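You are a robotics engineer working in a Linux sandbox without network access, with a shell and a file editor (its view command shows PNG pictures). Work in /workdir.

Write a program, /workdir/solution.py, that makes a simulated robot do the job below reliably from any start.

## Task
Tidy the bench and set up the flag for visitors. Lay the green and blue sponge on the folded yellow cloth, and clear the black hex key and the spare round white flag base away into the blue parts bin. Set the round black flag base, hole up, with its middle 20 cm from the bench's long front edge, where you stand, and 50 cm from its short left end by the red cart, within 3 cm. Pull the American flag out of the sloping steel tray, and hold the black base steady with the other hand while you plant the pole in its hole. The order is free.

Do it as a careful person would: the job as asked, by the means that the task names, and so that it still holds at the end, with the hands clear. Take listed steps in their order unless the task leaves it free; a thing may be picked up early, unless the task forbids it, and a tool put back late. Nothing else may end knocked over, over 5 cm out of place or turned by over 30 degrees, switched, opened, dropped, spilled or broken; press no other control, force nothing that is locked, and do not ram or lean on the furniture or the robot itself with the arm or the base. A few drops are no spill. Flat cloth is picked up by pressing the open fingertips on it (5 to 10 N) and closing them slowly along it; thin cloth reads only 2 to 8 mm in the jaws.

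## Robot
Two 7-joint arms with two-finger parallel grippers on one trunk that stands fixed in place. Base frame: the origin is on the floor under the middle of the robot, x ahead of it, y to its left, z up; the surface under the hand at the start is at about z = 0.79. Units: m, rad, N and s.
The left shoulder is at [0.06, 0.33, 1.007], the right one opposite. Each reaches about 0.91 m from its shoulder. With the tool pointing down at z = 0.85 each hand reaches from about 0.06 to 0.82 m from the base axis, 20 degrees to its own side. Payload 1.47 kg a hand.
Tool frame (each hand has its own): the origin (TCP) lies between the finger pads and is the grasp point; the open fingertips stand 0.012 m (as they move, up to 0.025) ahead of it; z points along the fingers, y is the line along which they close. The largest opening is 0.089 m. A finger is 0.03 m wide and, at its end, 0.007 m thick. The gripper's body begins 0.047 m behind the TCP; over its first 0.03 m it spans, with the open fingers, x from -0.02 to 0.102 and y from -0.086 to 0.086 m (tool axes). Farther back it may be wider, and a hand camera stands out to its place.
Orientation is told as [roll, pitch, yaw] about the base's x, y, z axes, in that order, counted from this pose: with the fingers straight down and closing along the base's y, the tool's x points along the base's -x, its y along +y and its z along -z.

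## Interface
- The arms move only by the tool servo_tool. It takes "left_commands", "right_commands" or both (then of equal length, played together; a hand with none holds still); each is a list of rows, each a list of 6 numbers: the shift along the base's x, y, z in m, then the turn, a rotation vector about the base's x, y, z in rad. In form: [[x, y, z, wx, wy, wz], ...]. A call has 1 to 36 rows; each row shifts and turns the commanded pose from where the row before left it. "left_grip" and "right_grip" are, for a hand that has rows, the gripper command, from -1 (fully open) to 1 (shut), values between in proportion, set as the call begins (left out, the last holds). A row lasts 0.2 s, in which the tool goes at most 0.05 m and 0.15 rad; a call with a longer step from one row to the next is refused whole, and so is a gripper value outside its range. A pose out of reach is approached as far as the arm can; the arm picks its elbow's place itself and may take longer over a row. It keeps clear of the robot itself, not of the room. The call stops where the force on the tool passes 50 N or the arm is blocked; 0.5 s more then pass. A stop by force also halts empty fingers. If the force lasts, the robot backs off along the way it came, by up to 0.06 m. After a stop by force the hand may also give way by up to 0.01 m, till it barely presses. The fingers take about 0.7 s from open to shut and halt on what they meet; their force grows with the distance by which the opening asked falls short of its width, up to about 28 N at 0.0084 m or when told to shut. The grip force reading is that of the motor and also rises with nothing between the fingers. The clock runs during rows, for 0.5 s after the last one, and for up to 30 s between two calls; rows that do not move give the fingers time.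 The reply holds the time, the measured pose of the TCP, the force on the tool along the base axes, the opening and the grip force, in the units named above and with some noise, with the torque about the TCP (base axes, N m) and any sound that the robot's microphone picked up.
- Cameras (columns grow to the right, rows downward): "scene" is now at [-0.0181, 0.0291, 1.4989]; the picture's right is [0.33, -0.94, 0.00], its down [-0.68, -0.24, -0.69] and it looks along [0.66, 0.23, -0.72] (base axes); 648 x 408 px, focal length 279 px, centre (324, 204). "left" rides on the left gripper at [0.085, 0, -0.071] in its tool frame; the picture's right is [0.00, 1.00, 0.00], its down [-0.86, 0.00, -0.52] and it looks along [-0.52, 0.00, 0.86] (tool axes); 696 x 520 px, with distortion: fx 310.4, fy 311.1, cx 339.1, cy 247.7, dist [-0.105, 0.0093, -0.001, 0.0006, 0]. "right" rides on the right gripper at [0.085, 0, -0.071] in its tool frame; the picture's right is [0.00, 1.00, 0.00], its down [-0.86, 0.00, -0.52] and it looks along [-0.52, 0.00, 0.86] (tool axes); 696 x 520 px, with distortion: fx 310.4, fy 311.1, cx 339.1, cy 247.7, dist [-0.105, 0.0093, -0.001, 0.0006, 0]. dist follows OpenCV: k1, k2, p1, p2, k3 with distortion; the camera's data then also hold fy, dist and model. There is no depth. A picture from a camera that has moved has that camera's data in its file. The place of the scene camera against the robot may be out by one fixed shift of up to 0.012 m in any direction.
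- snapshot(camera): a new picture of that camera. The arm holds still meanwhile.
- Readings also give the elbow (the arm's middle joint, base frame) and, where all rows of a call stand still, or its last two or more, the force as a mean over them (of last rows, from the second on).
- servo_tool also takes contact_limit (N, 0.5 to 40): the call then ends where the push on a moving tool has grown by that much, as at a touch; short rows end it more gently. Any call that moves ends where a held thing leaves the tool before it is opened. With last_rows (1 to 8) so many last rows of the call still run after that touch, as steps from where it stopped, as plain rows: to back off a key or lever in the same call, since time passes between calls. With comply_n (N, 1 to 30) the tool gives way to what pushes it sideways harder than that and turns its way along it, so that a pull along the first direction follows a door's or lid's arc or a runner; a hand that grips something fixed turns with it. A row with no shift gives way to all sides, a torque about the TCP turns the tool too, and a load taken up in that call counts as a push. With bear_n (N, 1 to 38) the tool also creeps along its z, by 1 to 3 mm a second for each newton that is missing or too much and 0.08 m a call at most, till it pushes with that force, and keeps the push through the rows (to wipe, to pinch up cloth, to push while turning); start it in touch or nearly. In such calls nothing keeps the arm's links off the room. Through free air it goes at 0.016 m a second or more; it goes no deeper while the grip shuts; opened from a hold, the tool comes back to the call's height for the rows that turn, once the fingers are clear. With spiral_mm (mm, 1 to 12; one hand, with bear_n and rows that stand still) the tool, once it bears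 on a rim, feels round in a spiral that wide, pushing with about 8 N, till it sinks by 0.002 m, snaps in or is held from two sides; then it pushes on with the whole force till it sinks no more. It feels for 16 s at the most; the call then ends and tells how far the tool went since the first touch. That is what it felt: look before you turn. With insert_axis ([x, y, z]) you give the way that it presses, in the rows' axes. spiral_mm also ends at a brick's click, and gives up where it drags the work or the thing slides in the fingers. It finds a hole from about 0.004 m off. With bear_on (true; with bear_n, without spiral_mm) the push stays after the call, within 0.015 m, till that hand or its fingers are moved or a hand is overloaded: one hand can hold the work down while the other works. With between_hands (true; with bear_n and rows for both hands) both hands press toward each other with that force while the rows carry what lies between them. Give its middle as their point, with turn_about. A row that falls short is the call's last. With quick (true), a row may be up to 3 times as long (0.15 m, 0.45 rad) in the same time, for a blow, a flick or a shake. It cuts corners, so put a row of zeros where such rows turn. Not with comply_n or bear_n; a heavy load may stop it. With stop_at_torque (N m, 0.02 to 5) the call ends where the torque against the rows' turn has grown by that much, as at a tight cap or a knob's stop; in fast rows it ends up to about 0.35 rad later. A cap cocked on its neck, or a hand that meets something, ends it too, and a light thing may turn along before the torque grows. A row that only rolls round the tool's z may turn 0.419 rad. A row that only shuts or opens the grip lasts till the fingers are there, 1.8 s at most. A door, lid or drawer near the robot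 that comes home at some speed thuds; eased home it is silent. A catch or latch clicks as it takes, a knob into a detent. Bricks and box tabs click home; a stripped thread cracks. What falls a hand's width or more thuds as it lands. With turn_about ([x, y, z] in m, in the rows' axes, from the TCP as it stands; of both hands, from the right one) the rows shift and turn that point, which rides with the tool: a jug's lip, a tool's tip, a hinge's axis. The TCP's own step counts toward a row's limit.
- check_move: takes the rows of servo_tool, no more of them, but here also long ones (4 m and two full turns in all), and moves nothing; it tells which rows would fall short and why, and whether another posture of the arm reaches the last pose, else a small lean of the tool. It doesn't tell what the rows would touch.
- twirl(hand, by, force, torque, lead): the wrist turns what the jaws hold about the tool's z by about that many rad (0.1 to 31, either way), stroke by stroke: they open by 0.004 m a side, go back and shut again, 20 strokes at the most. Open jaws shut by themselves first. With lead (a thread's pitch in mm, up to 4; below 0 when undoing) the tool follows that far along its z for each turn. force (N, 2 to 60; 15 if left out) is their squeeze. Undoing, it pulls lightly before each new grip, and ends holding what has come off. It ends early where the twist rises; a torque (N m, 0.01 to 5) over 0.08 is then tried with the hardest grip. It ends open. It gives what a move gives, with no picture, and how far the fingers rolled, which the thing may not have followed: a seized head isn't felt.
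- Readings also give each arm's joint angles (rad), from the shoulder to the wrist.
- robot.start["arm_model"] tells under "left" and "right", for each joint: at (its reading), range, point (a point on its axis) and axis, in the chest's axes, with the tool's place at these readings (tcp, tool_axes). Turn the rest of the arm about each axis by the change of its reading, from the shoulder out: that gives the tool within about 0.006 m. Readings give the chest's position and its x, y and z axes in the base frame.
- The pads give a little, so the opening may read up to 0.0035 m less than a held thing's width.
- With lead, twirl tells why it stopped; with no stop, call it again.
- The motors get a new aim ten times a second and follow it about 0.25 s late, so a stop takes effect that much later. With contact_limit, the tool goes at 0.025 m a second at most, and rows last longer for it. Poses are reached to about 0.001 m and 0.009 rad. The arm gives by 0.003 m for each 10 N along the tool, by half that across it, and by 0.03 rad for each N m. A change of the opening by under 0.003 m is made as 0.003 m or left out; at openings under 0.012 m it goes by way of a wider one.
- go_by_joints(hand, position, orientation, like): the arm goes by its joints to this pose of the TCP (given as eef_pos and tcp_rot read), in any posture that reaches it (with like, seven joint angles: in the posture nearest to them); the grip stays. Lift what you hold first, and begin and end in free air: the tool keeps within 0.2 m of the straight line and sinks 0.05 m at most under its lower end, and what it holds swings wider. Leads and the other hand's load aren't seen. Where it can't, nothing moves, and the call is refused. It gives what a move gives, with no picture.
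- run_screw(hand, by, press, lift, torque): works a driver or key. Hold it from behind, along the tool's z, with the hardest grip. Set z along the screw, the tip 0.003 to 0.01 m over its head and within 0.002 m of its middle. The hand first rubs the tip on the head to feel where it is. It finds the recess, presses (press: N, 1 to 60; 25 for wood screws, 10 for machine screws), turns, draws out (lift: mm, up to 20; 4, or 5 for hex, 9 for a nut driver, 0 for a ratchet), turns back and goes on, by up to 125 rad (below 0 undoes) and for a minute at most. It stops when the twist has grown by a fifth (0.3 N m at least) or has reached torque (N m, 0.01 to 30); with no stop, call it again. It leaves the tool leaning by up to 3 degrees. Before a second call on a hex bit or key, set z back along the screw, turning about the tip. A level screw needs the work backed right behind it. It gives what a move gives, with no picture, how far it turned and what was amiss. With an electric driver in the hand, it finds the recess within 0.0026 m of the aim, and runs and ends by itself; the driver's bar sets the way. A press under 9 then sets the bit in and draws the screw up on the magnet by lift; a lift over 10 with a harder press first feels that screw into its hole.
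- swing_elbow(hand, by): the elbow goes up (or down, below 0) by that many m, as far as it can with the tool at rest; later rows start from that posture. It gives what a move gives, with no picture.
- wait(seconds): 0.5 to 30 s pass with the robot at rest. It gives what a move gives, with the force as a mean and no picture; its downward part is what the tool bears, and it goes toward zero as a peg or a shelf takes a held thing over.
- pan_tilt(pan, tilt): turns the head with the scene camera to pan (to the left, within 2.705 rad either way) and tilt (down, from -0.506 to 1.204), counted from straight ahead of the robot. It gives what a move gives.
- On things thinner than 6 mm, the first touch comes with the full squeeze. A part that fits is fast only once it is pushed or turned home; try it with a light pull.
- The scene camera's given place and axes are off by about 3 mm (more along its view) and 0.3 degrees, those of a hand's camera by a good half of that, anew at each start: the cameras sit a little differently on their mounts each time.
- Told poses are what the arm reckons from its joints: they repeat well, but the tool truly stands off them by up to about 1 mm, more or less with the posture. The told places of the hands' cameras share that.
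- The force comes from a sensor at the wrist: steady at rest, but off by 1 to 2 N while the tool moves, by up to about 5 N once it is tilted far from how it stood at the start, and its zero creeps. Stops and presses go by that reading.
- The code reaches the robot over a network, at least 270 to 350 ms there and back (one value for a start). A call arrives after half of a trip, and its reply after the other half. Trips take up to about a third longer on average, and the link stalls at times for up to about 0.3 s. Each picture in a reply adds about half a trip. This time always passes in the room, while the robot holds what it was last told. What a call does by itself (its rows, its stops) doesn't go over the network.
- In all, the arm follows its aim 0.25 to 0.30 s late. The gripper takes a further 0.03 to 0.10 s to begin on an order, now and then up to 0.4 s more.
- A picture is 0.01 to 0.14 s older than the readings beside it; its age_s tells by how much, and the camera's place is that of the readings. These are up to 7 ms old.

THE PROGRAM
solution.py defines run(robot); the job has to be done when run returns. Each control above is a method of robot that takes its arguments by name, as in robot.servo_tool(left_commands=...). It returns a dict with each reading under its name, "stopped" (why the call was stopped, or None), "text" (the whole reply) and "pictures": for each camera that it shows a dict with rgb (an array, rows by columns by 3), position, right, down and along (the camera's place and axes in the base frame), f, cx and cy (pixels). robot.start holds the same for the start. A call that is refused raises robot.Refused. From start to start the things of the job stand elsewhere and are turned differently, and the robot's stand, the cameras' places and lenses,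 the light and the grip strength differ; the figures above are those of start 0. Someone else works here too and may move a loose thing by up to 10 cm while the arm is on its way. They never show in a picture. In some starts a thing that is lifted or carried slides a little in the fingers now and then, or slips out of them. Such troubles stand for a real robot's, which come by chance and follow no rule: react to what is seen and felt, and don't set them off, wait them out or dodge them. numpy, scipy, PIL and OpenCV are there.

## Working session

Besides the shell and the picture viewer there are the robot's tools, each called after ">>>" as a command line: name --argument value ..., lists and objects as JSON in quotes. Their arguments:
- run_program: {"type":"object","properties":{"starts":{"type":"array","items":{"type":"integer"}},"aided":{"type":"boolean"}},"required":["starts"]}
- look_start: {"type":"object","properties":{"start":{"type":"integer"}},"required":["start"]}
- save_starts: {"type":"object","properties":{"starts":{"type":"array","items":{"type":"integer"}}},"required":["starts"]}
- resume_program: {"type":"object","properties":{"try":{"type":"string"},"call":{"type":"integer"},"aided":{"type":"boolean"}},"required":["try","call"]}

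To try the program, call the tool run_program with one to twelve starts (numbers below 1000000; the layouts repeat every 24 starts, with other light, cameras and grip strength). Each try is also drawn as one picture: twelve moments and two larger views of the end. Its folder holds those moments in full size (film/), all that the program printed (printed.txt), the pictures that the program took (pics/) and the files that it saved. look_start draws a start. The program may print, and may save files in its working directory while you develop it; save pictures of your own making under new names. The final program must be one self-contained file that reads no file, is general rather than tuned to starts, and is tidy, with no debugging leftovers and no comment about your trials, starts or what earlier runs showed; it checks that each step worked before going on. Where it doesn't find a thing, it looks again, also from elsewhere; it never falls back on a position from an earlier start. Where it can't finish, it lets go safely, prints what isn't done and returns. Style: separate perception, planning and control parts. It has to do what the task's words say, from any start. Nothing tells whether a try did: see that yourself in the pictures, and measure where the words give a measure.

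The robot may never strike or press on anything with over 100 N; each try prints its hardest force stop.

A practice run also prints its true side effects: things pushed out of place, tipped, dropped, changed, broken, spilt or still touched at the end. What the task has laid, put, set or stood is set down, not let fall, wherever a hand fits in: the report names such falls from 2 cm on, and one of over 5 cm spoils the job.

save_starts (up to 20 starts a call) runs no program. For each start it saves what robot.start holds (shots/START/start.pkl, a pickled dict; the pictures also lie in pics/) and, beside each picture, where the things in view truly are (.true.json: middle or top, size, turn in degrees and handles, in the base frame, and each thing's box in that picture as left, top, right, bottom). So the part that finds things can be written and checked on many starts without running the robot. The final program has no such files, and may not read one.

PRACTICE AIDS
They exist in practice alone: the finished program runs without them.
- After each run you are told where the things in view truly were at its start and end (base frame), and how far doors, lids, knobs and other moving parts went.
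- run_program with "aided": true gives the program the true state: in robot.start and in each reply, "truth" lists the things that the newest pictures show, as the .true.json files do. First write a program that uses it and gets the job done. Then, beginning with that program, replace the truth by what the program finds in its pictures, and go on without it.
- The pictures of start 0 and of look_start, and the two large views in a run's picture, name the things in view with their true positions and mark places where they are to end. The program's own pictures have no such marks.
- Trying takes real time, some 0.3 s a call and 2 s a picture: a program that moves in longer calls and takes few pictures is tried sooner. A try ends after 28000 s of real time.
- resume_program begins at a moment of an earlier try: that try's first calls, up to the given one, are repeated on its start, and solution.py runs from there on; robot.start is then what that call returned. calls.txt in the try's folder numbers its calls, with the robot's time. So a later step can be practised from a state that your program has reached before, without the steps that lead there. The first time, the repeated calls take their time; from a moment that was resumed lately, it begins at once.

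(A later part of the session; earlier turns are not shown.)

```bash
cd /workdir; sed -n 470,922p src/p5_job.py
```

```text
        least = min(cost for _, cost in spots)
        return turned_every_way([(spot, cost - least) for spot, cost in spots])

    def free_spots(self, name):
        """The flag is laid with its heavy end away from the bench's front edge, best where the left hand gets it."""
        if name != "flag":
            return super().free_spots(name)
        hand, room, spots = Hand(jaws_for("flag").meet), self.room("left", ("flag",), True), []
        for spot, cost in super().free_spots(name):
            if np.cos(spot.yaw - self.scene.bench.yaw) > -0.1:
                grasps = self.stances("left", hand, room, lifting_options(Pole.lying(spot), for_planting=True))
                spots.append((spot, cost + (grasps[0].cost if grasps else 10)))
        return spots

    def check_setting(self, view, hold, target, home):
        if hold.name != "flag":
            super().check_setting(view, hold, target, home)

    def close_view(self, side):
        """A view for the pole, which stands in front of everything but the camera's own hand."""
        return self.balanced(View(self.body.picture(side), self.body.own_hand(side), self.gains[side]))

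    def find_pole(self, outlooks, guess, reach, lean):
        """A standing pole near the guess, from two views at least half a radian apart; None if there is none."""
        planes = []
        for hand, bearing in outlooks:
            side = self.aim(guess.at(0.09), [hand], [bearing], (54, 45, 62), 0.27)
            plane = side and sight_pole(self.close_view(side), guess, (0.035, 0.15), reach, lean)
            if plane is None:
                continue
            for earlier in reversed(planes):
                if abs(earlier[:3] @ plane[:3]) < 0.88:
                    return pole_in([earlier, plane], guess)
            planes.append(plane)
        return None

    def sight_flag(self, target, bearings):
        """Looks toward a point. Gives the sight in a list, which is empty unless it shows stripes."""
        side = self.aim(target, self.free_hands(), bearings, (12, 25, -5), 0.43)
        sight = side and FlagSight(self.view(side), self.scene)
        dev_log("stripes", bearings[:1], side, sight and sight.stripes)  #DEV
        return [sight] if sight and sight.stripes is not None else []

    def search_flag(self):
        """Finds the fallen flag's stripes and, if it can, its pole. The arms keep above the height to which that
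        may lean."""
        scene, known = self.scene, self.scene.flag_solids
        scene.flag_solids = known + [scene.bench.to_base(LOW_OVER_BENCH)]
        try:
            for bearings, spot in itertools.product(SIDES_TO_LOOK_FROM, FLAG_LOOKOUTS):
                sights, pole = self.sight_flag(scene.bench.to_base(spot), bearings), None
                for bearing in TOWARD_STRIPES:
                    if sights and not pole:
                        sights = (sights + self.sight_flag(find_stripes(sights), [bearing]))[-3:]
                        pole = find_fallen_flag(sights)
                if len(sights) > 1 and find_stripes(sights)[2] < BENCH_Z + 0.26:
                    known, self.flag_left_tray = pole.parts() if pole else [], True
                    return find_stripes(sights), pole
            raise Mishap("the flag was not found")
        finally:
            scene.flag_solids = known

    def plan_planting(self, held, axes, place, near=None):
        """The cost and a stance for each hand at the base, for a pole held so in a hand with these axes; or None."""
        room = self.room("right", ("black", "flag"), True)
        steadyings = self.stances("right", Hand(BASE_OPENING), room, steadying_options(place), thorough=True)
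        plantings = self.stances("left", Hand(2 * POLE_RADIUS, held.spheres()[5:]), room,
                                 planting_options(held, axes, place, room), thorough=True, near=near)
        return pair_up(self.body.arms, held, steadyings, plantings)

    def pole_grasp(self, pole, options, opening):
        """The grasp on a pole from which the hands best get on to planting it; None if the left one reaches none.
        The side from which the pole is taken settles to which side the flag will fly."""
        place, room = self.scene.places.get("black", Place(self.scene.goal())), self.room("left", ("flag",), True)
        choices = []
        for _, (*alike,) in itertools.groupby(options, key=lambda option: option.target):
            plan = self.plan_planting(pole.into(alike[0].point, alike[0].axes), alike[0].axes, place)
            grasps = self.stances("left", Hand(opening), room, alike, near=plan and plan[2].joints)
            choices += [(grasp.cost + (plan[0] if plan else 10), grasp) for grasp in grasps[:1]]
        return min(choices, key=lambda choice: choice[0], default=(None, None))[1]

    def approach_pole(self, side, pole, grasp, opening, span):
        """Brings a hand near the pole and looks at a span of it. Tells where the pole is, and the corrected grasp."""
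        dev_plan("pole", side, grasp)  #DEV
        self.go_to(side, grasp, opening)
        plane = sight_pole(self.close_view(side), pole, span, 0.012, 0.08)
        if plane is None:
            self.failed.append(grasp)
            raise Mishap("the pole is not where it seemed to be")
        seen, distance = pole_in([plane], pole), (grasp.point - pole.tip) @ pole.axis
        return seen, replace(grasp, point=grasp.point + seen.at(distance) - pole.at(distance))

    def pull_flag(self, pole):
        """Pulls the flag out of the tray along its pole, and takes it out from over the tray."""
        body, grasp = self.body, self.pole_grasp(pole, pole_options(pole), POLE_OPENING)
        if grasp is None:
            raise Mishap("the flag is out of reach")
        dev_pole("in tray", pole)  #DEV
        pole, grasp = self.approach_pole("left", pole, grasp, POLE_OPENING, (0.04, 0.14))
        try:
            if body.glide("left", grasp.point, step=0.004, limit=3):
                body.grip("left", 0.0)
            if not body.grips("left") or body.width("left") > jaws_for("flag").widest:
                raise Mishap("the pole could not be gripped")
            body.holds["left"] = pole.into(*body.pose("left"))
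            if not body.shift("left", pole.axis * 0.06, step=0.004, limit=12):
                raise Mishap("the pole could not be pulled out")
            self.scene.flag_solids, self.flag_left_tray = [], True
            body.shift("left", -0.14 * heading(self.scene.bench.yaw + 0.4), step=0.015)
        except Mishap:
            self.failed.append(grasp)
            body.let_go("left", POLE_OPENING)
            body.shift("left", grasp.back, step=0.005, limit=6)
            raise

    def lift_flag(self, side, pole, grasp):
        """Picks the fallen flag up; one that leans steeply is drawn out along its pole."""
        body = self.body
        pole, grasp = self.approach_pole(side, pole, grasp, jaws_for("flag").meet, (0.005, 0.12))
        if not (self.descend(side, "flag", grasp) and self.close_on(side, "flag", grasp)):
            self.failed.append(grasp)
            body.glide(side, grasp.point + grasp.back)
            raise Mishap("the pole could not be picked up")
        body.holds[side], self.scene.flag_solids = pole.into(*body.pose(side)), []
        body.shift(side, 0.05 * (pole.axis if pole.axis[2] > 0.4 else UP), step=0.004, limit=10)

    def recover_flag(self, pole):
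        """Picks the fallen flag up. Where the left hand can't take it as it needs it, it is moved instead.
        False if no hand gets at the pole."""
        opening = jaws_for("flag").meet
        grasp = self.pole_grasp(pole, lifting_options(pole, for_planting=True), opening)
        if grasp:
            self.lift_flag("left", pole, grasp)
            self.rise("left")
            return True
        side, grasp = self.best_hand("flag", opening, lifting_options(pole, for_planting=False))
        if side:
            self.lift_flag(side, pole, grasp)
            self.lay_flag_down()
        return bool(side)

    def pinch_flag(self, stripes):
        """Pinches the flag's cloth and lifts it. Tells with which hand."""
        body, normal = self.body, self.scene.normal_under(stripes)
        side, grasp = self.best_hand("flag", CLOTH_OPENING, towing_options(stripes, normal))
        if side is None:
            raise Mishap("no hand can get at the flag")
        dev_plan("tow", side, grasp)  #DEV
        self.failed.append(grasp)
        self.go_to(side, grasp, CLOTH_OPENING)
        self.scene.flag_solids = []
        if body.glide(side, grasp.point + 0.005 * normal, step=0.004, limit=4):
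            body.shift(side, -0.06 * normal, step=0.0015, limit=4)
        body.grip(side, 0.0)
        if (body.width(side) < jaws_for("flag").widest
                and body.glide(side, grasp.point + grasp.back, step=0.004, limit=8) and body.width(side) > 0.0008):
            return side
        body.grip(side, CLOTH_OPENING)
        body.glide(side, grasp.point + grasp.back, step=0.004, limit=8)
        raise Mishap("the flag's cloth could not be pinched up")

    def tow_flag(self, stripes):
        """Takes the flag by its cloth, and lays it down in the open."""
        body, side, back = self.body, self.pinch_flag(stripes), UP * 0.2 + 0.1 * heading(self.scene.bench.yaw)
        options = [Stance(spot.point + UP * 0.035, tool_axes(spot.yaw), back, cost)
                   for spot, cost in super().free_spots("flag")]
        for laying in self.stances(side, Hand(0.0), self.room(side), options, near=body.joints(side))[:1]:
            dev_plan("lay", side, laying)  #DEV
            self.travel(side, laying.joints)
            body.glide(side, laying.point, step=0.005, limit=5)
        body.grip(side, CLOTH_OPENING)
        self.rise(side)

    def fetch_flag(self):
        """Goes for the flag: in the tray as long as it may stand there, else where it has fallen."""
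        pole = not self.flag_left_tray and self.find_pole(TOWARD_TRAY, self.scene.upright_in_tray(), 0.09, 0.25)
        if pole:
            self.scene.flag_solids = pole.parts()
            self.pull_flag(pole)
        else:
            stripes, pole = self.search_flag()
            if pole and self.scene.is_planted(pole):
                self.planted = pole
            elif not (pole and self.recover_flag(pole)):
                self.tow_flag(stripes)

    def held_pole(self):
        return self.body.holds["left"].out_of(*self.body.pose("left"))

    def measure_pole(self, reach, lean, with_end):
        """Corrects how the pole lies in the left hand, from a view of each hand's camera that isn't dazzled."""
        guess, views = self.held_pole(), [self.close_view(side) for side in SIDES]
        views = [view for view in views if not view.is_dazzled()] or views
        planes = [sight_pole(view, guess, (0.004, 0.07), reach, lean) for view in views]
        pole = None if any(plane is None for plane in planes) else pole_in(planes, guess)
        if pole and with_end:
            pole = with_tip(views[-1], pole)
        held = pole and pole.into(*self.body.pose("left"))
        dev_pole("held", pole or guess)  #DEV
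        if not held or not sits_well(held):
            raise Skew("the pole does not sit in the hand as it should")
        self.body.holds["left"] = held
        if np.linalg.norm(pole.tip - guess.tip) > 0.015:
            raise Mishap("the pole has shifted in the hand")

    def measure_swing(self):
        """Looks from the side for a pole that isn't in the left hand as it was taken."""
        point, axes = self.body.pose("left")
        across = np.arctan2(axes[1, 2], axes[0, 2]) + np.pi / 2
        for bearing in across + np.array([0.0, 0.4, -0.4, 0.8]):
            if self.aim(point - UP * 0.04, ["right"], [bearing], (62, 54, 72), 0.28, alone=False):
                pole = find_swung_pole(self.close_view("right"), self.held_pole(), point, axes)
                if pole:
                    dev_pole("swung", pole)  #DEV
                    self.body.holds["left"] = pole.into(point, axes)
                    return

    def steady_base(self, steadying):
        """Takes hold of the base, and on the way measures the pole that hovers over it."""
        body = self.body
        body.grip("right", BASE_OPENING)
        self.approach("right", steadying)
        place = self.scene.places["black"]
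        if self.check_place("right", "black", steadying) is None:
            raise Mishap("the black base has moved")
        self.scene.places["black"] = place
        self.move_tip(place.point + UP * (BOSS_HEIGHT + HOVER), step=0.015)
        self.measure_pole(0.03, 0.35, with_end=True)
        if body.glide("right", steadying.point, step=0.004, limit=4):
            body.grip("right", 0.0)
            if 0.012 < body.width("right") < 0.03:
                return
        self.failed.append(steadying)
        del self.scene.places["black"]
        raise Mishap("the black base could not be held")

    def sight_mouth(self, planting):
        """Draws the pole back, or tips it, till the left camera has the base in view. Tells where the hole opens."""
        place = expected = self.scene.places["black"]
        views = [self.close_view("right")]
        for slant in (SLANT, SLANT / 2):
            self.body.glide("left", *base_outlook(planting, place, slant), step=0.015)
            view = self.scene.masked("black", self.view("left"))
            dev_log("base in sight", view.sees(place.to_base(ring(DISC_RADIUS, 0, 24))))  #DEV
            if view.sees(place.to_base(ring(DISC_RADIUS, 0, 24))) > 0.2 + 0.3 * (slant == SLANT):
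                views.append(view)
                break
        for reach in (0.014, 0.004):
            place = replace(place, point=nearest_in([sight_base(view, place, reach) for view in views], place.point))
        dev_seen(self, "black", place)  #DEV
        if place.distance(expected) > 0.015:
            raise Mishap("the black base is not where it was held")
        return place.point + UP * BOSS_HEIGHT

    def move_tip(self, point, **how):
        """Brings the pole's tip to a point, with the pole upright."""
        held, axes = self.body.holds["left"], self.body.pose("left")[1]
        axes = align(axes @ held.axis, UP) @ axes
        return self.body.glide("left", point - axes @ held.tip, axes, **how)

    def track_pole(self):
        """Follows the pole with the right camera, since a tap may turn it a little between the pads."""
        guess, (point, axes) = self.held_pole(), self.body.pose("left")
        plane = sight_pole(self.close_view("right"), guess, (0.004, 0.07), 0.008, 0.08)
        if plane is not None:
            pads = plane_through(guess.tip, guess.tip + guess.axis, guess.tip + axes[:, 2])
            self.body.holds["left"] = pole_in([pads, plane], guess).into(point, axes)

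    def feel_for_hole(self, mouth):
        """Taps the rim on both sides of the hole's likely place, so that the pole can't pass beside the boss,
        then round that place till the pole goes in. Tells the height of the rim; None if it failed."""
        guess, rim, doubt = HoleGuess(), mouth[2], 0.008
        aside = 0.004 * unit(self.body.pose("right")[1][:2, 2])
        for probe in [aside, -aside] + [None] * 7:
            self.move_tip(np.r_[mouth[:2] + (guess.best() if probe is None else probe), rim + doubt], step=0.002)
            self.body.shift("left", -UP * (2 * doubt + 0.003), step=0.001, limit=2)
            tip = self.held_pole().tip
            dev_log("tap", (tip - mouth) * 1e3)  #DEV
            if tip[2] < rim - doubt:
                return rim if probe is None else None
            guess.rule_out((tip - mouth)[:2])
            rim, doubt = tip[2], 0.003
            self.body.shift("left", UP * doubt)
            self.track_pole()
        return None

    def insert(self, planting):
        """Lines the pole up over the hole by both cameras, and pushes it home."""
        for _ in range(3):
            mouth = self.sight_mouth(planting)
            self.move_tip(mouth + UP * HOVER, step=0.015)
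            if not self.move_tip(mouth + UP * 0.011, step=0.004, limit=3):
                break
            self.measure_pole(0.008, 0.12, with_end=False)
            rim = self.feel_for_hole(mouth)
            if rim is not None:
                home = not self.body.shift("left", -UP * HOLE_DEPTH, step=0.0015, limit=5)
                dev_log("depth", rim - self.held_pole().tip[2], home)  #DEV
                if home and rim - self.held_pole().tip[2] > 0.6 * HOLE_DEPTH:
                    return
            self.raise_pole(planting)
        self.failed.append(planting)
        raise Mishap("the pole did not go into the hole")

    def raise_pole(self, planting):
        rise = (planting.point + planting.back - self.body.pose("left")[0])[2]
        self.body.shift("left", UP * max(rise, 0), step=0.005)

    def leave_base(self, steadying):
        self.body.grip("right", BASE_OPENING)
        self.body.shift("right", steadying.back * (0.4, 0.4, 0.15), step=0.005)
        self.body.glide("right", steadying.point + steadying.back, step=0.015)

    def ready_base(self):
        """Sees that the base stands where both hands get at it, with the flag as it is held. Tells their stances."""
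        body = self.body
        for anew in (False, True):
            self.bring("black", anew)
            plan = self.plan_planting(body.holds["left"], body.pose("left")[1], self.scene.places["black"],
                                      body.joints("left"))
            if plan:
                return plan[1:]
        raise DeadEnd("the hands can't both get at the base")

    def plant(self):
        """Plants the held flag in the base and lets go of both."""
        body, (steadying, planting) = self.body, self.ready_base()
        dev_plan("steady", "right", steadying)  #DEV
        dev_plan("plant", "left", planting)  #DEV
        self.make_room("left")
        self.approach("left", planting)
        try:
            self.steady_base(steadying)
            self.insert(planting)
            self.planted, self.scene.flag_solids = self.held_pole(), self.held_pole().parts()
            body.let_go("left", POLE_OPENING)
            body.shift("left", planting.back * (0.6, 0.6, 0.35), step=0.008)
            body.glide("left", planting.point + planting.back, step=0.015)
        finally:
            if body.holds["left"]:
                self.raise_pole(planting)
            if body.pose("right")[0][2] < steadying.point[2] + 0.06:
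                self.leave_base(steadying)

    def flag_stands(self):
        """Whether the planted pole, with the hands away from it, still stands in its place."""
        seen = self.find_pole(TOWARD_BASE, self.planted, 0.02, 0.15)
        dev_pole("standing", seen or self.planted)  #DEV
        self.planted = seen if seen and self.scene.is_planted(seen) else None
        return self.planted is not None

    def lay_flag_down(self):
        for side, hold in self.body.holds.items():
            if isinstance(hold, Pole):
                self.body.holds[side] = as_lying(hold)
        self.clear_hands()

    def try_planting(self):
        """Plants the held flag. One that sits badly in the hand is laid down instead."""
        try:
            self.plant()
        except Skew as skew:
            print(f"With the flag: {skew}.")
            self.skews += 1
            self.measure_swing()
            if self.skews % 3 == 0 or not sits_well(self.body.holds["left"]):
                self.lay_flag_down()

    def set_up_flag(self):
        """Plants the flag. One that has fallen, or was laid down, is taken up from the bench."""
        self.bring("black")
        for _ in range(10):
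            try:
                if not (self.body.holds["left"] or self.planted):
                    self.fetch_flag()
                if self.body.holds["left"]:
                    self.try_planting()
                if self.planted and self.flag_stands():
                    return
            except Mishap as mishap:
                print(f"With the flag: {mishap}.")
                self.clear_hands()
        raise Mishap("too many tries failed")


class Job(Planter):
    """The whole job, and what is left undone of it."""

    def __init__(self, robot):
        super().__init__(robot)
        self.undone = dict.fromkeys(TASKS, "it was not begun")

    def attempt(self, names):
        """Does those of these tasks that are still to do; a failed one doesn't stop the others."""
        for name in filter(self.undone.__contains__, names):
            try:
                self.set_up_flag() if name == "flag" else self.bring(name)
                del self.undone[name]
            except Exception as trouble:
                dev_trace(trouble)  #DEV
                self.undone[name] = str(trouble)
                self.make_safe()

    def give_up_loads(self):
        """The last resort: lowers what is still held till it meets something, and lets go."""
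        for side in SIDES:
            point = self.body.pose(side)[0]
            if self.body.holds[side] and on_top(self.scene.bench, point, 0.03):
                self.body.shift(side, UP * (BENCH_Z - point[2]), step=0.004, limit=3)
                self.body.let_go(side, self.body.width(side) + 0.025)
                self.rise(side)

    def make_safe(self):
        """Frees the hands and takes them away from the bench, as far as that can be done."""
        for step in (self.lay_flag_down, self.give_up_loads, lambda: self.make_room("left"), lambda: self.park("left")):
            try:
                step()
            except Exception as trouble:
                dev_trace(trouble)  #DEV
                print(f"In clearing the hands: {trouble}.")

    def inspect(self):
        """Looks at the cloth and the bin once more; what is no longer there is to be done again."""
        for name in ("sponge", "white"):
            side = name not in self.undone and self.aim(self.scene.places[name].point, SIDES)
            if side:
                view = self.view(side)
                self.review_supports(view)
                if self.scene.is_gone(name, view) or not self.scene.is_home(name):
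                    del self.scene.places[name]
                    self.undone[name] = "it did not stay in its place"

    def work(self):
        self.survey()
        try:
            self.attempt(("sponge", "key", "black", "key", "white", "sponge", "key", "black", "flag"))
            self.inspect()
            self.attempt(("sponge", "white"))
        finally:
            self.make_safe()


def run(robot):
    job = Job(robot)
    try:
        job.work()
    except Exception as trouble:
        dev_trace(trouble)  #DEV
        print(f"Stopped: {trouble}.")
    for name, why in job.undone.items():
        print(f"Not done: {TASKS[name]} ({why}).")
    if not job.undone:
        print("The bench is tidy and the flag stands.")
```

```bash
cd /workdir; grep -n "^class Scene" -A150 src/p2_perception.py; grep -n "^class Finder" -A110 src/p2_perception.py
```

```text
705:class Scene:
706-    """What is known of the bench and of the things on it."""
707-
708-    def __init__(self, bench):
709-        self.bench = bench
710-        self.places = {}
711-        self.flag_solids = [bench.to_base(OVER_TRAY)]
712-        self.tray = [half_spaces(bench.to_base(part)) for part in TRAY]
713-        self.surrounds = [half_spaces(bench.to_base(part)) for part in SURROUNDS]
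714-        self.trunk = [half_spaces(part) for part in TRUNK]
715-
716-    def goal(self):
717-        return self.bench.to_base((*GOAL_ON_BENCH, 0))
718-
719-    def upright_in_tray(self):
720-        """A pole that stands square on the tray's upper end: where to begin looking for the flag."""
721-        return Pole(np.array(TRAY_TOP_CORNER), unit(TRAY_NORMAL), np.array(TRAY_FLY)).out_of(
722-            self.bench.point, turn(UP * self.bench.yaw))
723-
724-    def normal_under(self, point):
725-        """Which way the surface faces that a point lies on or over: the tray's or the bench's."""
726-        x, _, z = self.bench.to_local(point)
727-        return turn(UP * self.bench.yaw) @ unit(TRAY_NORMAL) if x > TRAY[0][0, 0] and z > 0.08 else UP
728-
729-    def lies_on(self, support, point, margin=0.0):
730-        if support not in self.places:
731-            return False
732-        size = {"cloth": CLOTH, "bin": BIN}[support]
733-        return bool(np.all(np.abs(self.places[support].to_local(point)[:2]) < np.array(size[:2]) / 2 - margin))
734-
735-    def is_home(self, name, neatly=False):
736-        """Whether a thing lies where the job wants it."""
737-        point = self.places[name].point
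738-        if HOMES[name] is None:
739-            return np.linalg.norm((point - self.goal())[:2]) < 0.019
740-        margin = 0.03 + 0.012 * neatly if name == "sponge" else 0.005
741-        return self.lies_on(HOMES[name], point, margin) and not self.on_edge(name)
742-
743-    def is_planted(self, pole):
744-        """Whether a pole stands upright at the goal, as it only can in the base."""
745-        return pole.axis[2] > 0.985 and np.linalg.norm((pole.tip - self.goal())[:2]) < 0.025
746-
747-    def on_edge(self, name):
748-        return name == "sponge" and self.places[name].form != SPONGE
749-
750-    def green_side(self, view):
751-        """The level direction in which the green face of a sponge on edge looks."""
752-        place = self.places["sponge"]
753-        sheet = Sheet.level(view, around(place.point, 0.06), place.point[2] + place.form[2], 0.0015)
754-        near = sheet.clear & sheet.outline([place.to_base(block(np.add(place.form, (0, 0.01, 0))))])
755-        across = place.to_local(sheet.points)[..., 1]
756-        green, blue = (np.mean([0, *across[near & colour(sheet)]]) for colour in (is_green, is_blue))
757-        return heading(place.yaw + np.copysign(np.pi / 2, green - blue))
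758-
759-    def things(self, without=(), margin=0.0):
760-        return [half_spaces(part) for name, place in self.places.items() if name not in without
761-                for part in parts_of(name, place, margin)]
762-
763-    def solids(self, without=()):
764-        flag = [] if "flag" in without else [half_spaces(part) for part in self.flag_solids]
765-        return self.tray + self.surrounds + self.trunk * ("trunk" not in without) + self.things(without) + flag
766-
767-    def masked(self, name, view):
768-        """The view without the furniture and the other things, which could hide this one or be taken for it."""
769-        harmless = (name, "cloth", "key") + ("bin",) * (name == "white")
770-        return view.behind(self.tray + self.surrounds + self.things(harmless, 0.005))
771-
772-    def find_in(self, name, view, area):
773-        """A sighting in one view; where that falls on the cloth or the bin, one at that height."""
774-        finder, view = FINDERS[name], self.masked(name, view)
775-        place = finder.find(view, self.bench, area, BENCH_Z)
776-        for support, heights in SUPPORTS.items() if place and name in HOMES else ():
777-            points = [view.cast(place.point, BENCH_Z + height) for height in heights]
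778-            if self.lies_on(support, points[0]):
779-                return best_of(finder.find(view, self.bench, around(point, 0.05), point[2]) for point in points)
780-        return place
781-
782-    def find(self, name, views, area=None):
783-        """The best sighting of a thing in these views, or None."""
784-        place = best_of(self.find_in(name, view, work_area(self.bench) if area is None else area) for view in views)
785-        return place if place and place.quality >= FINDERS[name].least_quality else None
786-
787-    def is_gone(self, name, view):
788-        """Whether the view shows that a thing is no longer where it was."""
789-        rating = FINDERS[name].rate(self.masked(name, view), self.bench, self.places[name])
790-        dev_log("rate", name, rating)  #DEV
791-        return rating is not None and rating < FINDERS[name].least_rating
```

```bash
cd /workdir; tail -60 runs/081_start402/log.txt | cut -c1-200; ls runs/081_start402/pics | tail -50 | grep png; cat dev/fake.py
```

```text
[200]    go_by l  p [0.6449 0.4775 1.0593] w 0.034 gf 0.0 F [ 0.2  0.5 -0.4] t 475.6 cpu 60  
[201]    snap left
[201] seen white None
[202]    go_by l  p [0.33  0.57  1.157] w 0.034 gf 0.1 F [ 0.2  0.4 -0.4] t 481.1 cpu 60  
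[203]    go_by r  p [ 0.422  -0.2646  1.0582] w 0.0464 gf 0.1 F [-0.1  0.1 -0.4] t 484.0 cpu 61  
[204]    snap right
[204] rate bin 0.8575494071146245
[204] seen white None
[205]    go_by r  p [ 0.6689 -0.1831  1.0427] w 0.0464 gf 0.2 F [-0.2 -0.1 -0.6] t 488.3 cpu 61  
[206]    snap right
[206] seen bin [0.3491 0.0748 0.79  ] yaw 78 q 0.90 None err [0.1 6.8] tyaw 169.0 tilt 0
[206] seen white None
[207]    go_by r  p [ 0.3297 -0.5701  1.1569] w 0.0464 gf 0.1 F [ 0.   0.3 -0.5] t 492.8 cpu 62  
[208]    go_by l  p [0.5431 0.2977 1.0586] w 0.034 gf 0.0 F [-0.1  0.3 -0.6] t 496.1 cpu 62  
[209]    snap left
[209] seen white None
[210]    go_by l  p [0.544  0.0197 1.1295] w 0.034 gf 0.0 F [-0.2  0.2 -0.8] t 499.6 cpu 63  
[211]    go_by l  p [ 0.4826 -0.0018  1.0584] w 0.034 gf 0.0 F [ 0.1  0.4 -0.7] t 501.1 cpu 63  
[212]    snap left
[212] seen white None
[213]    go_by l  p [0.5446 0.0207 1.13  ] w 0.034 gf 0.0 F [-0.1  0.4 -0.4] t 504.3 cpu 64  
[214]    go_by l  p [0.6866 0.1201 1.0424] w 0.034 gf 0.0 F [ 0.   0.2 -0.9] t 507.0 cpu 64  
[215]    go_by l  p [0.6582 0.0318 0.9971] w 0.034 gf 0.1 F [-0.5  0.4  0.1] t 508.9 cpu 64  
[216]    snap left
[216] seen white None
[217]    go_by l  p [0.5898 0.2826 1.178 ] w 0.034 gf 0.1 F [ 0.2  0.4 -0.2] t 511.8 cpu 64  
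[218]    go_by l  p [0.6433 0.4783 1.0585] w 0.034 gf 0.1 F [-0.2  0.3 -0.6] t 513.4 cpu 64  
[219]    snap left
[219] seen white None
[220]    go_by l  p [0.3299 0.57   1.1572] w 0.034 gf 0.0 F [-0.1  0.3 -0.6] t 517.9 cpu 65  
[221]    go_by r  p [ 0.4127 -0.2718  1.0586] w 0.0464 gf 0.2 F [-0.3  0.3 -0.5] t 521.3 cpu 65  
[222]    snap right
[222] seen white None
[223]    go_by r  p [ 0.3297 -0.5706  1.1567] w 0.0464 gf 0.0 F [-0.3  0.3 -0.4] t 525.9 cpu 66  
[224]    go_by l  p [0.5843 0.3868 1.1209] w 0.034 gf 0.1 F [-0.3  0.4 -0.8] t 528.5 cpu 66  
[225]    go_by l  p [ 0.6282 -0.0239  1.0432] w 0.034 gf 0.1 F [-0.1  0.5 -1. ] t 531.2 cpu 66  
[226]    snap left
[226] seen white None
[227]    go_by l  p [0.5424 0.3134 1.058 ] w 0.034 gf 0.0 F [-0.2  0.7 -0.7] t 534.5 cpu 66  
[228]    snap left
[228] rate bin 0.8498265322980341
[228] seen white None
[229]    go_by l  p [0.455  0.1748 0.997 ] w 0.034 gf 0.1 F [-0.2  0.3 -0.7] t 538.0 cpu 68  
[230]    snap left
[230] rate bin 0.8288531891204072
[230] seen white None
[231]    go_by l  p [0.5573 0.2289 1.0485] w 0.034 gf 0.1 F [-0.3  0.1 -0.5] t 542.0 cpu 68  
[232]    go_by l  p [0.7077 0.2364 1.0429] w 0.034 gf 0.0 F [ 0.1  0.5 -0.4] t 544.0 cpu 68  
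[233]    snap left
[233] seen white None
[234]    go_by l  p [0.6086 0.2511 1.2047] w 0.034 gf 0.1 F [-0.5  0.4 -0.2] t 546.8 cpu 69  
[235]    go_by l  p [0.6391 0.4916 1.0591] w 0.034 gf 0.0 F [ 0.   0.4 -0.5] t 549.0 cpu 69  
[236]    snap left
[236] seen white None
[237]    go_by l  p [0.3299 0.569  1.1579] w 0.034 gf 0.0 F [-0.6  0.3 -0.7] t 553.9 cpu 70  
[238]    go_by r  p [ 0.4127 -0.2562  1.0581] w 0.0464 gf 0.0 F [-0.1  0.1 -0.4] t 556.9 cpu 70  
[239]    snap right
[239] seen white None
[240]    go_by r  p [ 0.33   -0.5706  1.1568] w 0.0464 gf 0.1 F [ 0.   0.3 -0.5] t 560.8 cpu 71  
[240] PRINT Not done: putting the white base in the bin (the white base was not found).
183_right.png
188_right.png
192_right.png
208_left.png
211_right.png
214_left.png
219_left.png
225_right.png
230_left.png
234_left.png
237_left.png
240_left.png
244_right.png
246_right.png
249_left.png
252_left.png
257_left.png
260_left.png
263_right.png
267_left.png
270_left.png
272_left.png
275_left.png
278_left.png
281_right.png
# plans from the start pictures only, no robot
import sys,pickle,time,json
sys.path.insert(0,'/workdir'); import solution as S; from solution import *
class R:
    class Refused(Exception): pass
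def job_for(s):
    r=R(); r.start=pickle.load(open(f'/workdir/shots/{s}/start.pkl','rb'))
    S.DEV['truth'].clear()
    for c in ('left','right'): dev_truth({'truth':json.load(open(f'/workdir/shots/{s}/pics/000_{c}.true.json'))})
    j=Planter(r); j.park=lambda side:None; j.aim=lambda *a,**k:None; j.survey(); return j
if __name__=='__main__':
  for s in map(int,sys.argv[1:]):
    print('=====',s); t=time.time(); j=job_for(s)
    j.body.spheres=lambda side:whole_arm(j.body.arms[side],Hand(0.05),q:=parking_joints(j.body.arms[side]),*(x[0] for x in j.body.arms[side].pose(q)))
    for n in HOMES:
        t=time.time()
        if n not in j.scene.places: continue
        plan=j.plan_move(n,True)
        if not plan: print('NOPLAN',n); continue
        side,g,relay=plan; t1=time.time()-t; pl=j.scene.places.pop(n); hold=Hold(n,pl,g.point,g.axes); arm=j.body.arms[side]
        sts=j.settings(side,hold,j.free_spots(n) if relay else j.targets(n),g.working_joints); room=j.room(side); res='HIGH'; st=sts[0]
        for k,c in enumerate(distinct(sts)[:6]):
            r=low_route(arm,Hand(jaws_for(n,pl).squeeze+0.005,hold.spheres()),room,j.scene.bench,(g.point+g.back*0.012/0.11,g.axes),c,g.point[2])
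            if r and can_follow(arm,room,g.working_joints,*r): res=f"{k} "+''.join('%x'%int(round(z*100)) for z in r[0][:,2]-g.point[2]); st=c; break
        print('RES',n,side,'relay'*relay,f'{g.cost:.2f} {st.cost:.2f} z {g.axes[:,2].round(2)} y {g.axes[2,1]:.2f} spin {np.degrees(turn_between(g.axes,st.axes)[2]):.0f}',res,f'{t1:.1f} {time.time()-t-t1:.1f}s')
        j.scene.places[n]=replace(pl,point=st.target.point,yaw=st.target.yaw)
```

```bash
cd /workdir; sed -n 1,440p src/p2_perception.py
```

```text
# ======================================================================================
# Perception
# ======================================================================================

class View:
    """One picture with its camera, and which of its pixels nothing is known to hide."""
    COARSE = 4

    def __init__(self, picture, spheres=(), gains=1.0):
        rgb = np.float32(picture["rgb"] * gains)
        self.rgb = np.minimum(np.where(picture["rgb"] > 250, rgb.max(-1, keepdims=True), rgb), 255)
        self.position = np.asarray(picture["position"], float)
        u, _, vt = np.linalg.svd(np.array([picture[k] for k in ("right", "down", "along")], float))
        self.axes = u @ vt
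        self.focal = np.array([picture["f"], picture.get("fy", picture["f"])], float)
        self.centre = np.array([picture["cx"], picture["cy"]], float) - 0.5
        self.dist = np.array(picture.get("dist", np.zeros(5)), float)
        rows, cols = (np.arange(n // self.COARSE) * self.COARSE + 1.5 for n in self.rgb.shape[:2])
        self.coarse_rays = self.rays(np.stack(np.meshgrid(cols, rows), -1))
        self.clear = np.ones(self.coarse_rays.shape[:2], bool)
        self.hide(spheres)
        self.tone, self.glare = None, None

    def distort(self, xy):
        k1, k2, p1, p2, k3 = self.dist
        x, y = xy[..., 0], xy[..., 1]
        r2 = x * x + y * y
        gain = 1 + r2 * (k1 + r2 * (k2 + r2 * k3))
        return np.stack([x * gain + 2 * p1 * x * y + p2 * (r2 + 2 * x * x),
                         y * gain + p1 * (r2 + 2 * y * y) + 2 * p2 * x * y], -1)

    def rays(self, pixels):
        seen = (np.asarray(pixels, float) - self.centre) / self.focal
        xy = seen.copy()
        for _ in range(15):
            xy += seen - self.distort(xy)
        return unit(np.concatenate([xy, np.ones_like(xy[..., :1])], -1) @ self.axes)

    def project(self, points):
        local = (np.asarray(points, float) - self.position) @ self.axes.T
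        xy = np.clip(local[..., :2] / np.maximum(local[..., 2:], 1e-3), -3, 3)
        pixels = self.distort(xy) * self.focal + self.centre
        return np.where(local[..., 2:] > 1e-3, pixels, -1e3)

    def cast(self, points, z):
        """Where the lines of sight through these points meet the level z."""
        sight = np.asarray(points, float) - self.position
        return self.position + sight * (z - self.position[2]) / np.minimum(sight[..., 2:], -1e-4)

    def hide(self, spheres):
        for sphere in spheres:
            to = sphere[:3] - self.position
            if to @ to > sphere[3] ** 2:
                self.clear &= self.coarse_rays @ to < np.sqrt(to @ to - sphere[3] ** 2)

    def behind(self, solids):
        """A copy in which these solids, too, hide what lies behind them."""
        other = copy.copy(self)
        for planes in solids:
            rate = self.coarse_rays @ planes[:, :3].T + 1e-9
            hit = -(planes[:, :3] @ self.position + planes[:, 3]) / rate
            enter = np.where(rate < 0, hit, 0).max(-1)
            other.clear = other.clear & (enter > np.where(rate > 0, hit, np.inf).min(-1))
        return other

    def coarse(self, layers):
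        return cv2.resize(layers, self.clear.shape[::-1], interpolation=cv2.INTER_AREA)

    def shows(self, on_bench):
        """Which coarse pixels have a clear line of sight to the bench."""
        return self.clear & on_bench(self.cast(self.position + self.coarse_rays, BENCH_Z))

    def gains(self, on_bench):
        """The gains that undo the camera's colour cast: they give the bench's commonest colour its true value."""
        colours = self.coarse(self.rgb)[self.shows(on_bench)] + 1
        if len(colours) < 50:
            return 1.0
        colours = (colours / colours[:, 1:2])[::1 + len(colours) // 500]
        alike = np.abs(colours[:, None] / colours - 1).max(2) < 0.03
        return BENCH_COLOUR / np.median(colours[alike[np.argmax(alike.sum(1))]], axis=0)

    def balance(self, on_bench, solids=()):
        """Sets tone: log brightness, redness and blueness of each pixel against the bench, where these solids
        don't hide that; and glare: the brightness from which on a pixel is washed out."""
        tone = np.log(self.rgb + 8)
        tone = np.stack([tone.mean(-1), tone[..., 0] - tone[..., 1], tone[..., 2] - tone[..., 1]], -1)
        small, past = self.coarse(tone), self.behind(solids)
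        grey = (past.clear & (np.abs(small[..., 1] - 0.02) < 0.16) & (np.abs(small[..., 2] + 0.08) < 0.2)
                & (small[..., 0] < np.log(185)))
        top = grey & past.shows(on_bench)
        chosen = top if top.sum() > 150 else grey
        neutral = np.median(small[chosen], axis=0) if chosen.any() else np.float32((4.6, 0.04, -0.12))
        self.tone, self.glare = tone - neutral, np.log(230) - neutral[0]
        return self

    def sample(self, points):
        """Tone at a sheet (rows, columns, 3) of points, and which of them are in sight."""
        pixels = self.project(points).astype(np.float32)
        tone = cv2.remap(self.tone, pixels, None, cv2.INTER_LINEAR, borderMode=cv2.BORDER_REPLICATE)
        clear = cv2.remap(self.clear.astype(np.uint8), (pixels - 1.5) / self.COARSE, None, cv2.INTER_NEAREST)
        return tone, clear > 0

    def is_dazzled(self):
        return np.mean(self.rgb.min(-1) > 245) > 0.2

    def sees(self, points):
        return float(self.sample(np.reshape(points, (1, -1, 3)))[1].mean())


class Sheet:
    """A picture laid onto a plane, whose two axes run along the rows and the columns."""

    def __init__(self, view, corner, axes, size, step):
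        self.view, self.corner, self.axes, self.step = view, corner, np.array(axes, float), step
        rows, cols = (np.arange(0, length, step) for length in size)
        self.points = corner + rows[:, None, None] * self.axes[0] + cols[None, :, None] * self.axes[1]
        tone, self.clear = view.sample(self.points)
        self.light, self.red, self.blue = (np.ascontiguousarray(tone[..., i]) for i in range(3))
        self.tint = cv2.blur(self.blue - self.red, (3, 3))

    @classmethod
    def level(cls, view, area, z, step):
        """The level z over an area, without the parts that are seen too flatly."""
        sheet = cls(view, np.r_[area[0][:2], z], np.eye(3)[:2], area[1][:2] - area[0][:2], step)
        sheet.clear &= unit(view.position - sheet.points)[..., 2] > 0.3
        return sheet

    @classmethod
    def facing(cls, view, middle, along, size, step):
        """A plane through a point that holds the direction `along` and faces the camera."""
        axes = np.array([unit(along), unit(np.cross(along, middle - view.position))])
        return cls(view, middle - np.array(size) / 2 @ axes, axes, size, step)

    def cells(self, points):
        """Row and column in which points appear."""
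        normal = np.cross(*self.axes)
        depth = (self.corner - self.view.position) @ normal
        sight = np.asarray(points, float) - self.view.position
        hits = self.view.position + sight / np.maximum(sight @ normal / depth, 0.05)[..., None]
        return (hits - self.corner) @ self.axes.T / self.step

    def read(self, layer, points):
        """Interpolated values of a layer of a level sheet, at any array of x and y."""
        cells = ((points - self.corner[:2]) / self.step).astype(np.float32)
        flat = cells.reshape(-1, 2)[:, ::-1]
        padded = np.pad(flat, ((0, -len(flat) % 1024), (0, 0))).reshape(-1, 1024, 2)
        values = cv2.remap(layer.astype(np.float32), padded, None, cv2.INTER_LINEAR, borderValue=np.nan)
        return values.ravel()[:len(flat)].reshape(cells.shape[:-1])

    def outline(self, parts):
        """Mask of what the convex parts cover."""
        mask = np.zeros(self.clear.shape, np.uint8)
        for part in parts:
            cells = np.clip(self.cells(part)[:, ::-1], -3000, 3000)
            cv2.fillConvexPoly(mask, cv2.convexHull(np.round(cells * 16).astype(np.int32)), 1, shift=4)
        return mask > 0

    def blobs(self, mask, least_area):
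        """Middles of the patches of a mask, the largest first."""
        mask = cv2.morphologyEx(mask.astype(np.uint8), cv2.MORPH_OPEN, square(3))
        _, _, stats, middles = cv2.connectedComponentsWithStats(mask)
        order = 1 + np.argsort(-stats[1:, cv2.CC_STAT_AREA])
        return [self.corner + middles[i][::-1] * self.step @ self.axes for i in order
                if stats[i, cv2.CC_STAT_AREA] * self.step ** 2 >= least_area]

    def over(self, bench, margin=0.0):
        """Which cells have the bench's top behind them."""
        return on_top(bench, self.view.cast(self.points, BENCH_Z), margin)


def around(point, reach):
    return np.asarray(point[:2]) - reach, np.asarray(point[:2]) + reach


def widen(area, by):
    return area[0] - by, area[1] + by


def within(area, points):
    return np.all((points[..., :2] >= area[0]) & (points[..., :2] <= area[1]), -1)


def ramp(values, low, high):
    return np.clip((values - low) / (high - low), 0, 1)


def square(side):
    return np.ones((side, side), np.uint8)


def narrow_peaks(layer, width):
    """How far a layer rises over its surroundings, in features of less than this many cells across."""
    return cv2.morphologyEx(layer, cv2.MORPH_TOPHAT, cv2.getStructuringElement(cv2.MORPH_ELLIPSE, (width, width)))


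def mean_seen(values, least):
    """Mean along the last axis of the values that aren't nan, filled up with zeros to the least count."""
    return np.nansum(values, -1) / np.maximum(np.isfinite(values).sum(-1), least)


def climb(score, start, steps, halvings, moves=25):
    """Pattern search for the highest score."""
    best, steps = np.array(start, float), np.array(steps, float)
    top = score(best)
    for _ in range(halvings + 1):
        for _ in range(moves):
            tries = best + np.vstack([np.diag(steps), -np.diag(steps)])
            scores = [score(t) for t in tries]
            if max(scores) <= top:
                break
            best, top = tries[int(np.argmax(scores))], max(scores)
        steps /= 2
    return best, top


def on_top(bench, points, margin=0.0):
    local = bench.to_local(points)
    return ((local[..., 0] > margin) & (local[..., 0] < BENCH_DEPTH - margin)
            & (local[..., 1] < -margin) & (local[..., 1] > margin - BENCH_LENGTH))


def in_front(points):
    """Where the bench's top is, however the robot stands at it."""
    return (np.abs(points[..., 0] - 0.56) < 0.14) & (np.abs(points[..., 1]) < 0.4)


def work_area(bench):
    corners = bench.to_base(box((-0.07, 0.74), (0.07, -1.0), (0,)))
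    return corners.min(0)[:2], corners.max(0)[:2]


def bench_masks(sheet):
    """Which cells look like the bench's grey top, like the floor or the cart, and like the top's bright trim."""
    red, blue = (cv2.blur(layer, (3, 3)) for layer in (sheet.red, sheet.blue))
    masks = ((np.abs(red) < 0.09) & (np.abs(blue) < 0.12) & (np.abs(sheet.light) < 0.6),
             (blue > 0.2) | (red > 0.3), narrow_peaks(sheet.light, 7) > 0.3)
    return [mask & sheet.clear for mask in masks]


def strongest_line(points, angles):
    """Of lines whose normals have these angles, the one with the most points: its angle and their offsets."""
    bins = np.arange(-1.5, 1.5, 0.002)
    votes = [np.convolve(np.histogram(points @ heading(a), bins)[0], np.ones(5), "same") for a in angles]
    i, j = np.unravel_index(np.argmax(votes), np.shape(votes))
    offsets = points @ heading(angles[i])
    return angles[i], offsets[np.abs(offsets - bins[j]) < 0.008]


def find_bench(views):
    """The bench's front left corner and its turn, from where its top ends in trim or gives way to floor.
    None unless both edges are seen, with the top behind them."""
    sheets = [Sheet.level(view, np.array([(0.0, -0.7), (1.0, 1.15)]), BENCH_Z, 0.002) for view in views]
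    points = np.hstack([sheet.points for sheet in sheets])
    clear, top, floor, trim = (np.hstack(masks) for masks in zip(*([s.clear, *bench_masks(s)] for s in sheets)))

    def edge(outward):
        def holds(mask, *steps):
            return np.all([np.roll(mask, -step * np.array(outward), (0, 1)) for step in steps], 0)

        ends = ~floor & holds(floor, 1, 3, 5) | trim & holds(~trim & ~floor, 1, 3, 5)
        return ends & holds(top, -4, -8, -14, -22)

    yaw, front = strongest_line(points[edge((-1, 0))], np.radians(np.arange(-20, 20.1, 0.25)))
    if len(front) < 100:
        return None
    depth, leftward = points @ heading(yaw) - np.median(front), points @ heading(yaw + np.pi / 2)
    near_half = clear & (depth > 0) & (depth < BENCH_DEPTH / 2)
    votes, bins = np.histogram(leftward[near_half], 200, weights=(top - 1.5 * floor)[near_half])
    end = bins[np.argmax(np.cumsum(votes))]
    _, left = strongest_line(points[edge((0, 1)) & (np.abs(leftward - end) < 0.04)], [yaw + np.pi / 2])
    dev_log("bench fit", len(front), len(left), round(top[near_half & (leftward < end)].mean(), 2))  #DEV
    if len(left) < 50 or top[near_half & (leftward < end)].mean() < 0.65:
        return None
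    corner = (np.median(front) + 0.002) * heading(yaw) + (np.median(left) - 0.002) * heading(yaw + np.pi / 2)
    return Place(corner + UP * BENCH_Z, yaw)


def is_yellow(sheet):
    washed_out = (sheet.blue < -0.08) & (sheet.light > sheet.view.glare - 0.2)
    strong = (sheet.blue < -0.6) | (sheet.blue < -0.2) & (sheet.light > 0.15)
    return (strong | washed_out) & (sheet.red < -0.25 * sheet.blue - 0.03) & (sheet.red > -0.3)


def is_wood(sheet):
    return (sheet.blue < -0.14) & (sheet.red > -0.1 * sheet.blue) & (sheet.red < 0.55) & (sheet.light > -0.35)


def is_slate(sheet):
    return (cv2.blur(sheet.blue - 0.3 * sheet.light, (3, 3)) > 0.1) & (sheet.blue < 0.3) & (sheet.red > -0.15)


def is_green(sheet):
    return (sheet.red < -0.17) & (sheet.blue < 0.08)


def is_blue(sheet):
    return (sheet.blue > 0.25) & (sheet.red < -0.12)


def is_sponge(sheet):
    return is_green(sheet) | (sheet.red < -0.2)


def plain_votes(colour):
    return lambda sheet, bench: colour(sheet) * 2.0 - 1


def cloth_votes(sheet, bench):
    return np.where(is_yellow(sheet), 1.0, is_sponge(sheet) * sheet.over(bench) - 1.0)


def bin_votes(sheet, bench):
    carpet = ~sheet.over(bench, 0.004) & is_blue(sheet) & (sheet.blue < 0.56)
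    return np.where(carpet | (sheet.light > 0.55), 0.0, is_blue(sheet) * 2.0 - 1)


def sponge_votes(sheet, bench):
    carpet = ~sheet.over(bench, 0.004) & is_blue(sheet)
    return np.where(carpet, 0.0, is_sponge(sheet) * 2.0 - 1)


@dataclass
class ColouredFinder:
    """Finds a thing by laying its outline on votes: 1 for it, -1 against it, 0 unknown."""
    colour: object
    votes: object
    shapes: dict
    least_area: float
    yaws: object
    least_quality: float
    least_rating: float = 0.6

    def fit(self, view, bench, start, yaws, step):
        """The best place near `start`; its quality is the agreement, given with the share in sight."""
        parts = self.shapes[start.form]
        corners = np.vstack(parts)
        middle = start.point + UP * corners[:, 2].max() / 2
        size = 2 * np.linalg.norm(corners, axis=1).max() + 0.1
        sheet = Sheet.facing(view, middle, np.cross(middle - view.position, view.axes[0]), (size, size), 0.0015)
        votes = self.votes(sheet, bench) * sheet.clear

        def place_at(state):
            return replace(start, point=np.r_[state[:2], start.point[2]], yaw=state[2])

        def mask(state):
            return sheet.outline([place_at(state).to_base(part) for part in parts])

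        def score(state):
            return float(votes[mask(state)].sum())

        states = sorted(((*start.point[:2], yaw) for yaw in yaws), key=score, reverse=True)
        fits = [climb(score, state, (step, step, 12 * step), 3, 25 if len(yaws) > 1 else 1) for state in states[:4]]
        state = max(fits, key=lambda fit: fit[1])[0]
        inside = mask(state)
        rim = (cv2.dilate(inside.astype(np.uint8), square(13)) > 0) & ~inside
        agree, against = (votes[inside] > 0).sum(), (votes[inside] < 0).sum() + (votes[rim] > 0).sum()
        in_sight = (votes[inside] != 0).mean() if inside.any() else 0.0
        return replace(place_at(state), quality=agree / max(agree + against, 1)), in_sight

    def find(self, view, bench, area, z):
        height = np.vstack(next(iter(self.shapes.values())))[:, 2].max()
        sheet = Sheet.level(view, area, z + height / 2, 0.003)
        best = None
        for seed in sheet.blobs(self.colour(sheet) & sheet.clear & sheet.over(bench), self.least_area)[:3]:
            for rank, form in enumerate(self.shapes):
                place, in_sight = self.fit(view, bench, Place(np.r_[seed[:2], z], form=form),
                                           bench.yaw + np.array(self.yaws), 0.008)
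                place.quality *= min(1.0, 1.3 * in_sight) - 0.05 * bool(rank)
                if best is None or place.quality > best.quality:
                    best = place
                if place.quality > 0.85:
                    break
        return best

    def rate(self, view, bench, place):
        fitted, in_sight = self.fit(view, bench, place, [place.yaw], 0.003)
        return fitted.quality if in_sight > 0.15 else None


@dataclass
class DiscFinder:
    """Finds a flag base as a circle along which `strength` is greater inside than outside."""
    strength: object
    contrast: float
    least_quality: float
    least_rating: float = 0.33

    def rings(self, sheet, layer, centres, offsets):
        """The layer, in units of the least contrast, along circles that lie so far outside the rim."""
        circle = ring(1, 0, 32)[:, :2]
        return [sheet.read(layer, centres[..., None, :] + (DISC_RADIUS + r) * circle) / self.contrast for r in offsets]

    def search(self, view, bench, area, z, least_seen):
        step = 0.001 if np.ptp(area, axis=0).max() < 0.4 else 0.0015
        sheet = Sheet.level(view, widen(area, 0.05), z + DISC_THICK / 2, step)
        layer = np.where(sheet.clear, cv2.blur(self.strength(sheet), (3, 3)), np.nan)

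        def score(centres):
            *inside, near, far = self.rings(sheet, layer, centres, (-0.0035, -0.0015, 0.0005, 0.005, 0.011))
            shading = 1.3 * np.fmax(near - far, 0)
            return mean_seen(np.clip(np.max(inside, 0) - near - shading, -1, 1), least_seen)

        def sharpness(centre):
            inside, outside = self.rings(sheet, layer, centre, (-0.0018, 0.0018))
            return np.nansum(np.clip(inside - outside, -1, 2))

        filled = cv2.blur(np.nan_to_num(np.minimum(layer, 2 * self.contrast)), (int(0.05 / step),) * 2)
        likely = (filled > 0.2 * self.contrast) & within(area, sheet.points) & on_top(bench, sheet.points)
        centres = sheet.points[::2, ::2][likely[::2, ::2]][:, :2]
        if not len(centres):
            return None
        centre, _ = climb(sharpness, centres[np.argmax(score(centres))], (0.002, 0.002), 3, 4)
        return Place(np.r_[centre, z], 0.0, float(score(centre)))

    def find(self, view, bench, area, z):
        return self.search(view, bench, area, z, 24)

    def rate(self, view, bench, place):
        if view.sees(place.to_base(ring(DISC_RADIUS, DISC_THICK))) < 0.3:
            return None
        found = self.search(view, bench, around(place.point, 0.007), place.point[2], 8)
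        return found.quality if found else 0.0


def darkness(sheet):
    colourful = (np.abs(sheet.red) > 0.2) | (np.abs(sheet.blue - 0.05) > 0.27)
    return np.where(colourful, -0.1, 2.5 * sheet.blue - sheet.light)


def whiteness(sheet):
    return sheet.light - 1.5 * (np.abs(sheet.blue - 0.07) + np.abs(sheet.red))


class KeyFinder:
    """Finds the hex key as a dark L, by stations that stand out from both their sides: ten on the long arm
    and three on the short one; four more, beyond its ends, must not. Its place is the middle of the long arm,
    with yaw toward the bend; its form is 1, or -1 if it lies mirrored."""
    least_quality, least_rating = 0.8, 0.5

    def __init__(self):
```

```bash
cd /workdir; grep -n "white" runs/081_start402/log.txt | cut -c1-200 | head -40;  grep -n "snap" runs/081_start402/log.txt | tail -28
```

```text
8:[  0] seen white [0.602  0.4028 0.79  ] yaw 0 q 0.98 None err [-1.   3.8] tyaw 69.0 tilt 0
156:[ 93] PLAN white left  cost 0.02 [0.602  0.4028 0.827 ] z [ 0.  0. -1.] x [0.5  0.87 0.  ] back [0.   0.   0.11] q [-0.13  0.28 -0.    1.77 -0.    1.09  0.91]
161:[ 97] seen white [0.6055 0.3983 0.79  ] yaw 0 q 1.00 None err [ 2.5 -0.7] tyaw 69.0 tilt 0
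165:[100] rate white 0.8
170:[102] PLAN white low left  cost 0.91 [0.3564 0.0682 0.8401] z [ 0. -0. -1.] x [ 0.9  -0.44  0.  ] back [0.   0.   0.12] q [ 0.72 -0.24 -0.    2.32  0.    1.06  0.26]
190:[116] seen white [0.3517 0.0703 0.794 ] yaw 0 q 0.82 None err [-2.3  1.3] tyaw -28.0 tilt 13
291:[181] rate white 0.3297242522239685
299:[187] seen white None
305:[191] seen white None
310:[195] seen white None
314:[198] seen white None
318:[201] seen white None
323:[204] seen white None
327:[206] seen white None
331:[209] seen white None
335:[212] seen white None
340:[216] seen white None
344:[219] seen white None
348:[222] seen white None
353:[226] seen white None
357:[228] seen white None
361:[230] seen white None
365:[233] seen white None
369:[236] seen white None
373:[239] seen white None
375:[240] PRINT Not done: putting the white base in the bin (the white base was not found).
227:[141]    snap left
236:[144]    snap left
237:[145]    snap right
245:[149]    snap right
251:[153]    snap right
257:[157]    snap right
274:[171]    snap left
278:[174]    snap right
283:[177]    snap left
289:[181]    snap left
297:[187]    snap right
303:[191]    snap left
309:[195]    snap left
313:[198]    snap left
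317:[201]    snap left
321:[204]    snap right
325:[206]    snap right
330:[209]    snap left
334:[212]    snap left
339:[216]    snap left
343:[219]    snap left
347:[222]    snap right
352:[226]    snap left
355:[228]    snap left
359:[230]    snap left
364:[233]    snap left
368:[236]    snap left
372:[239]    snap right
```

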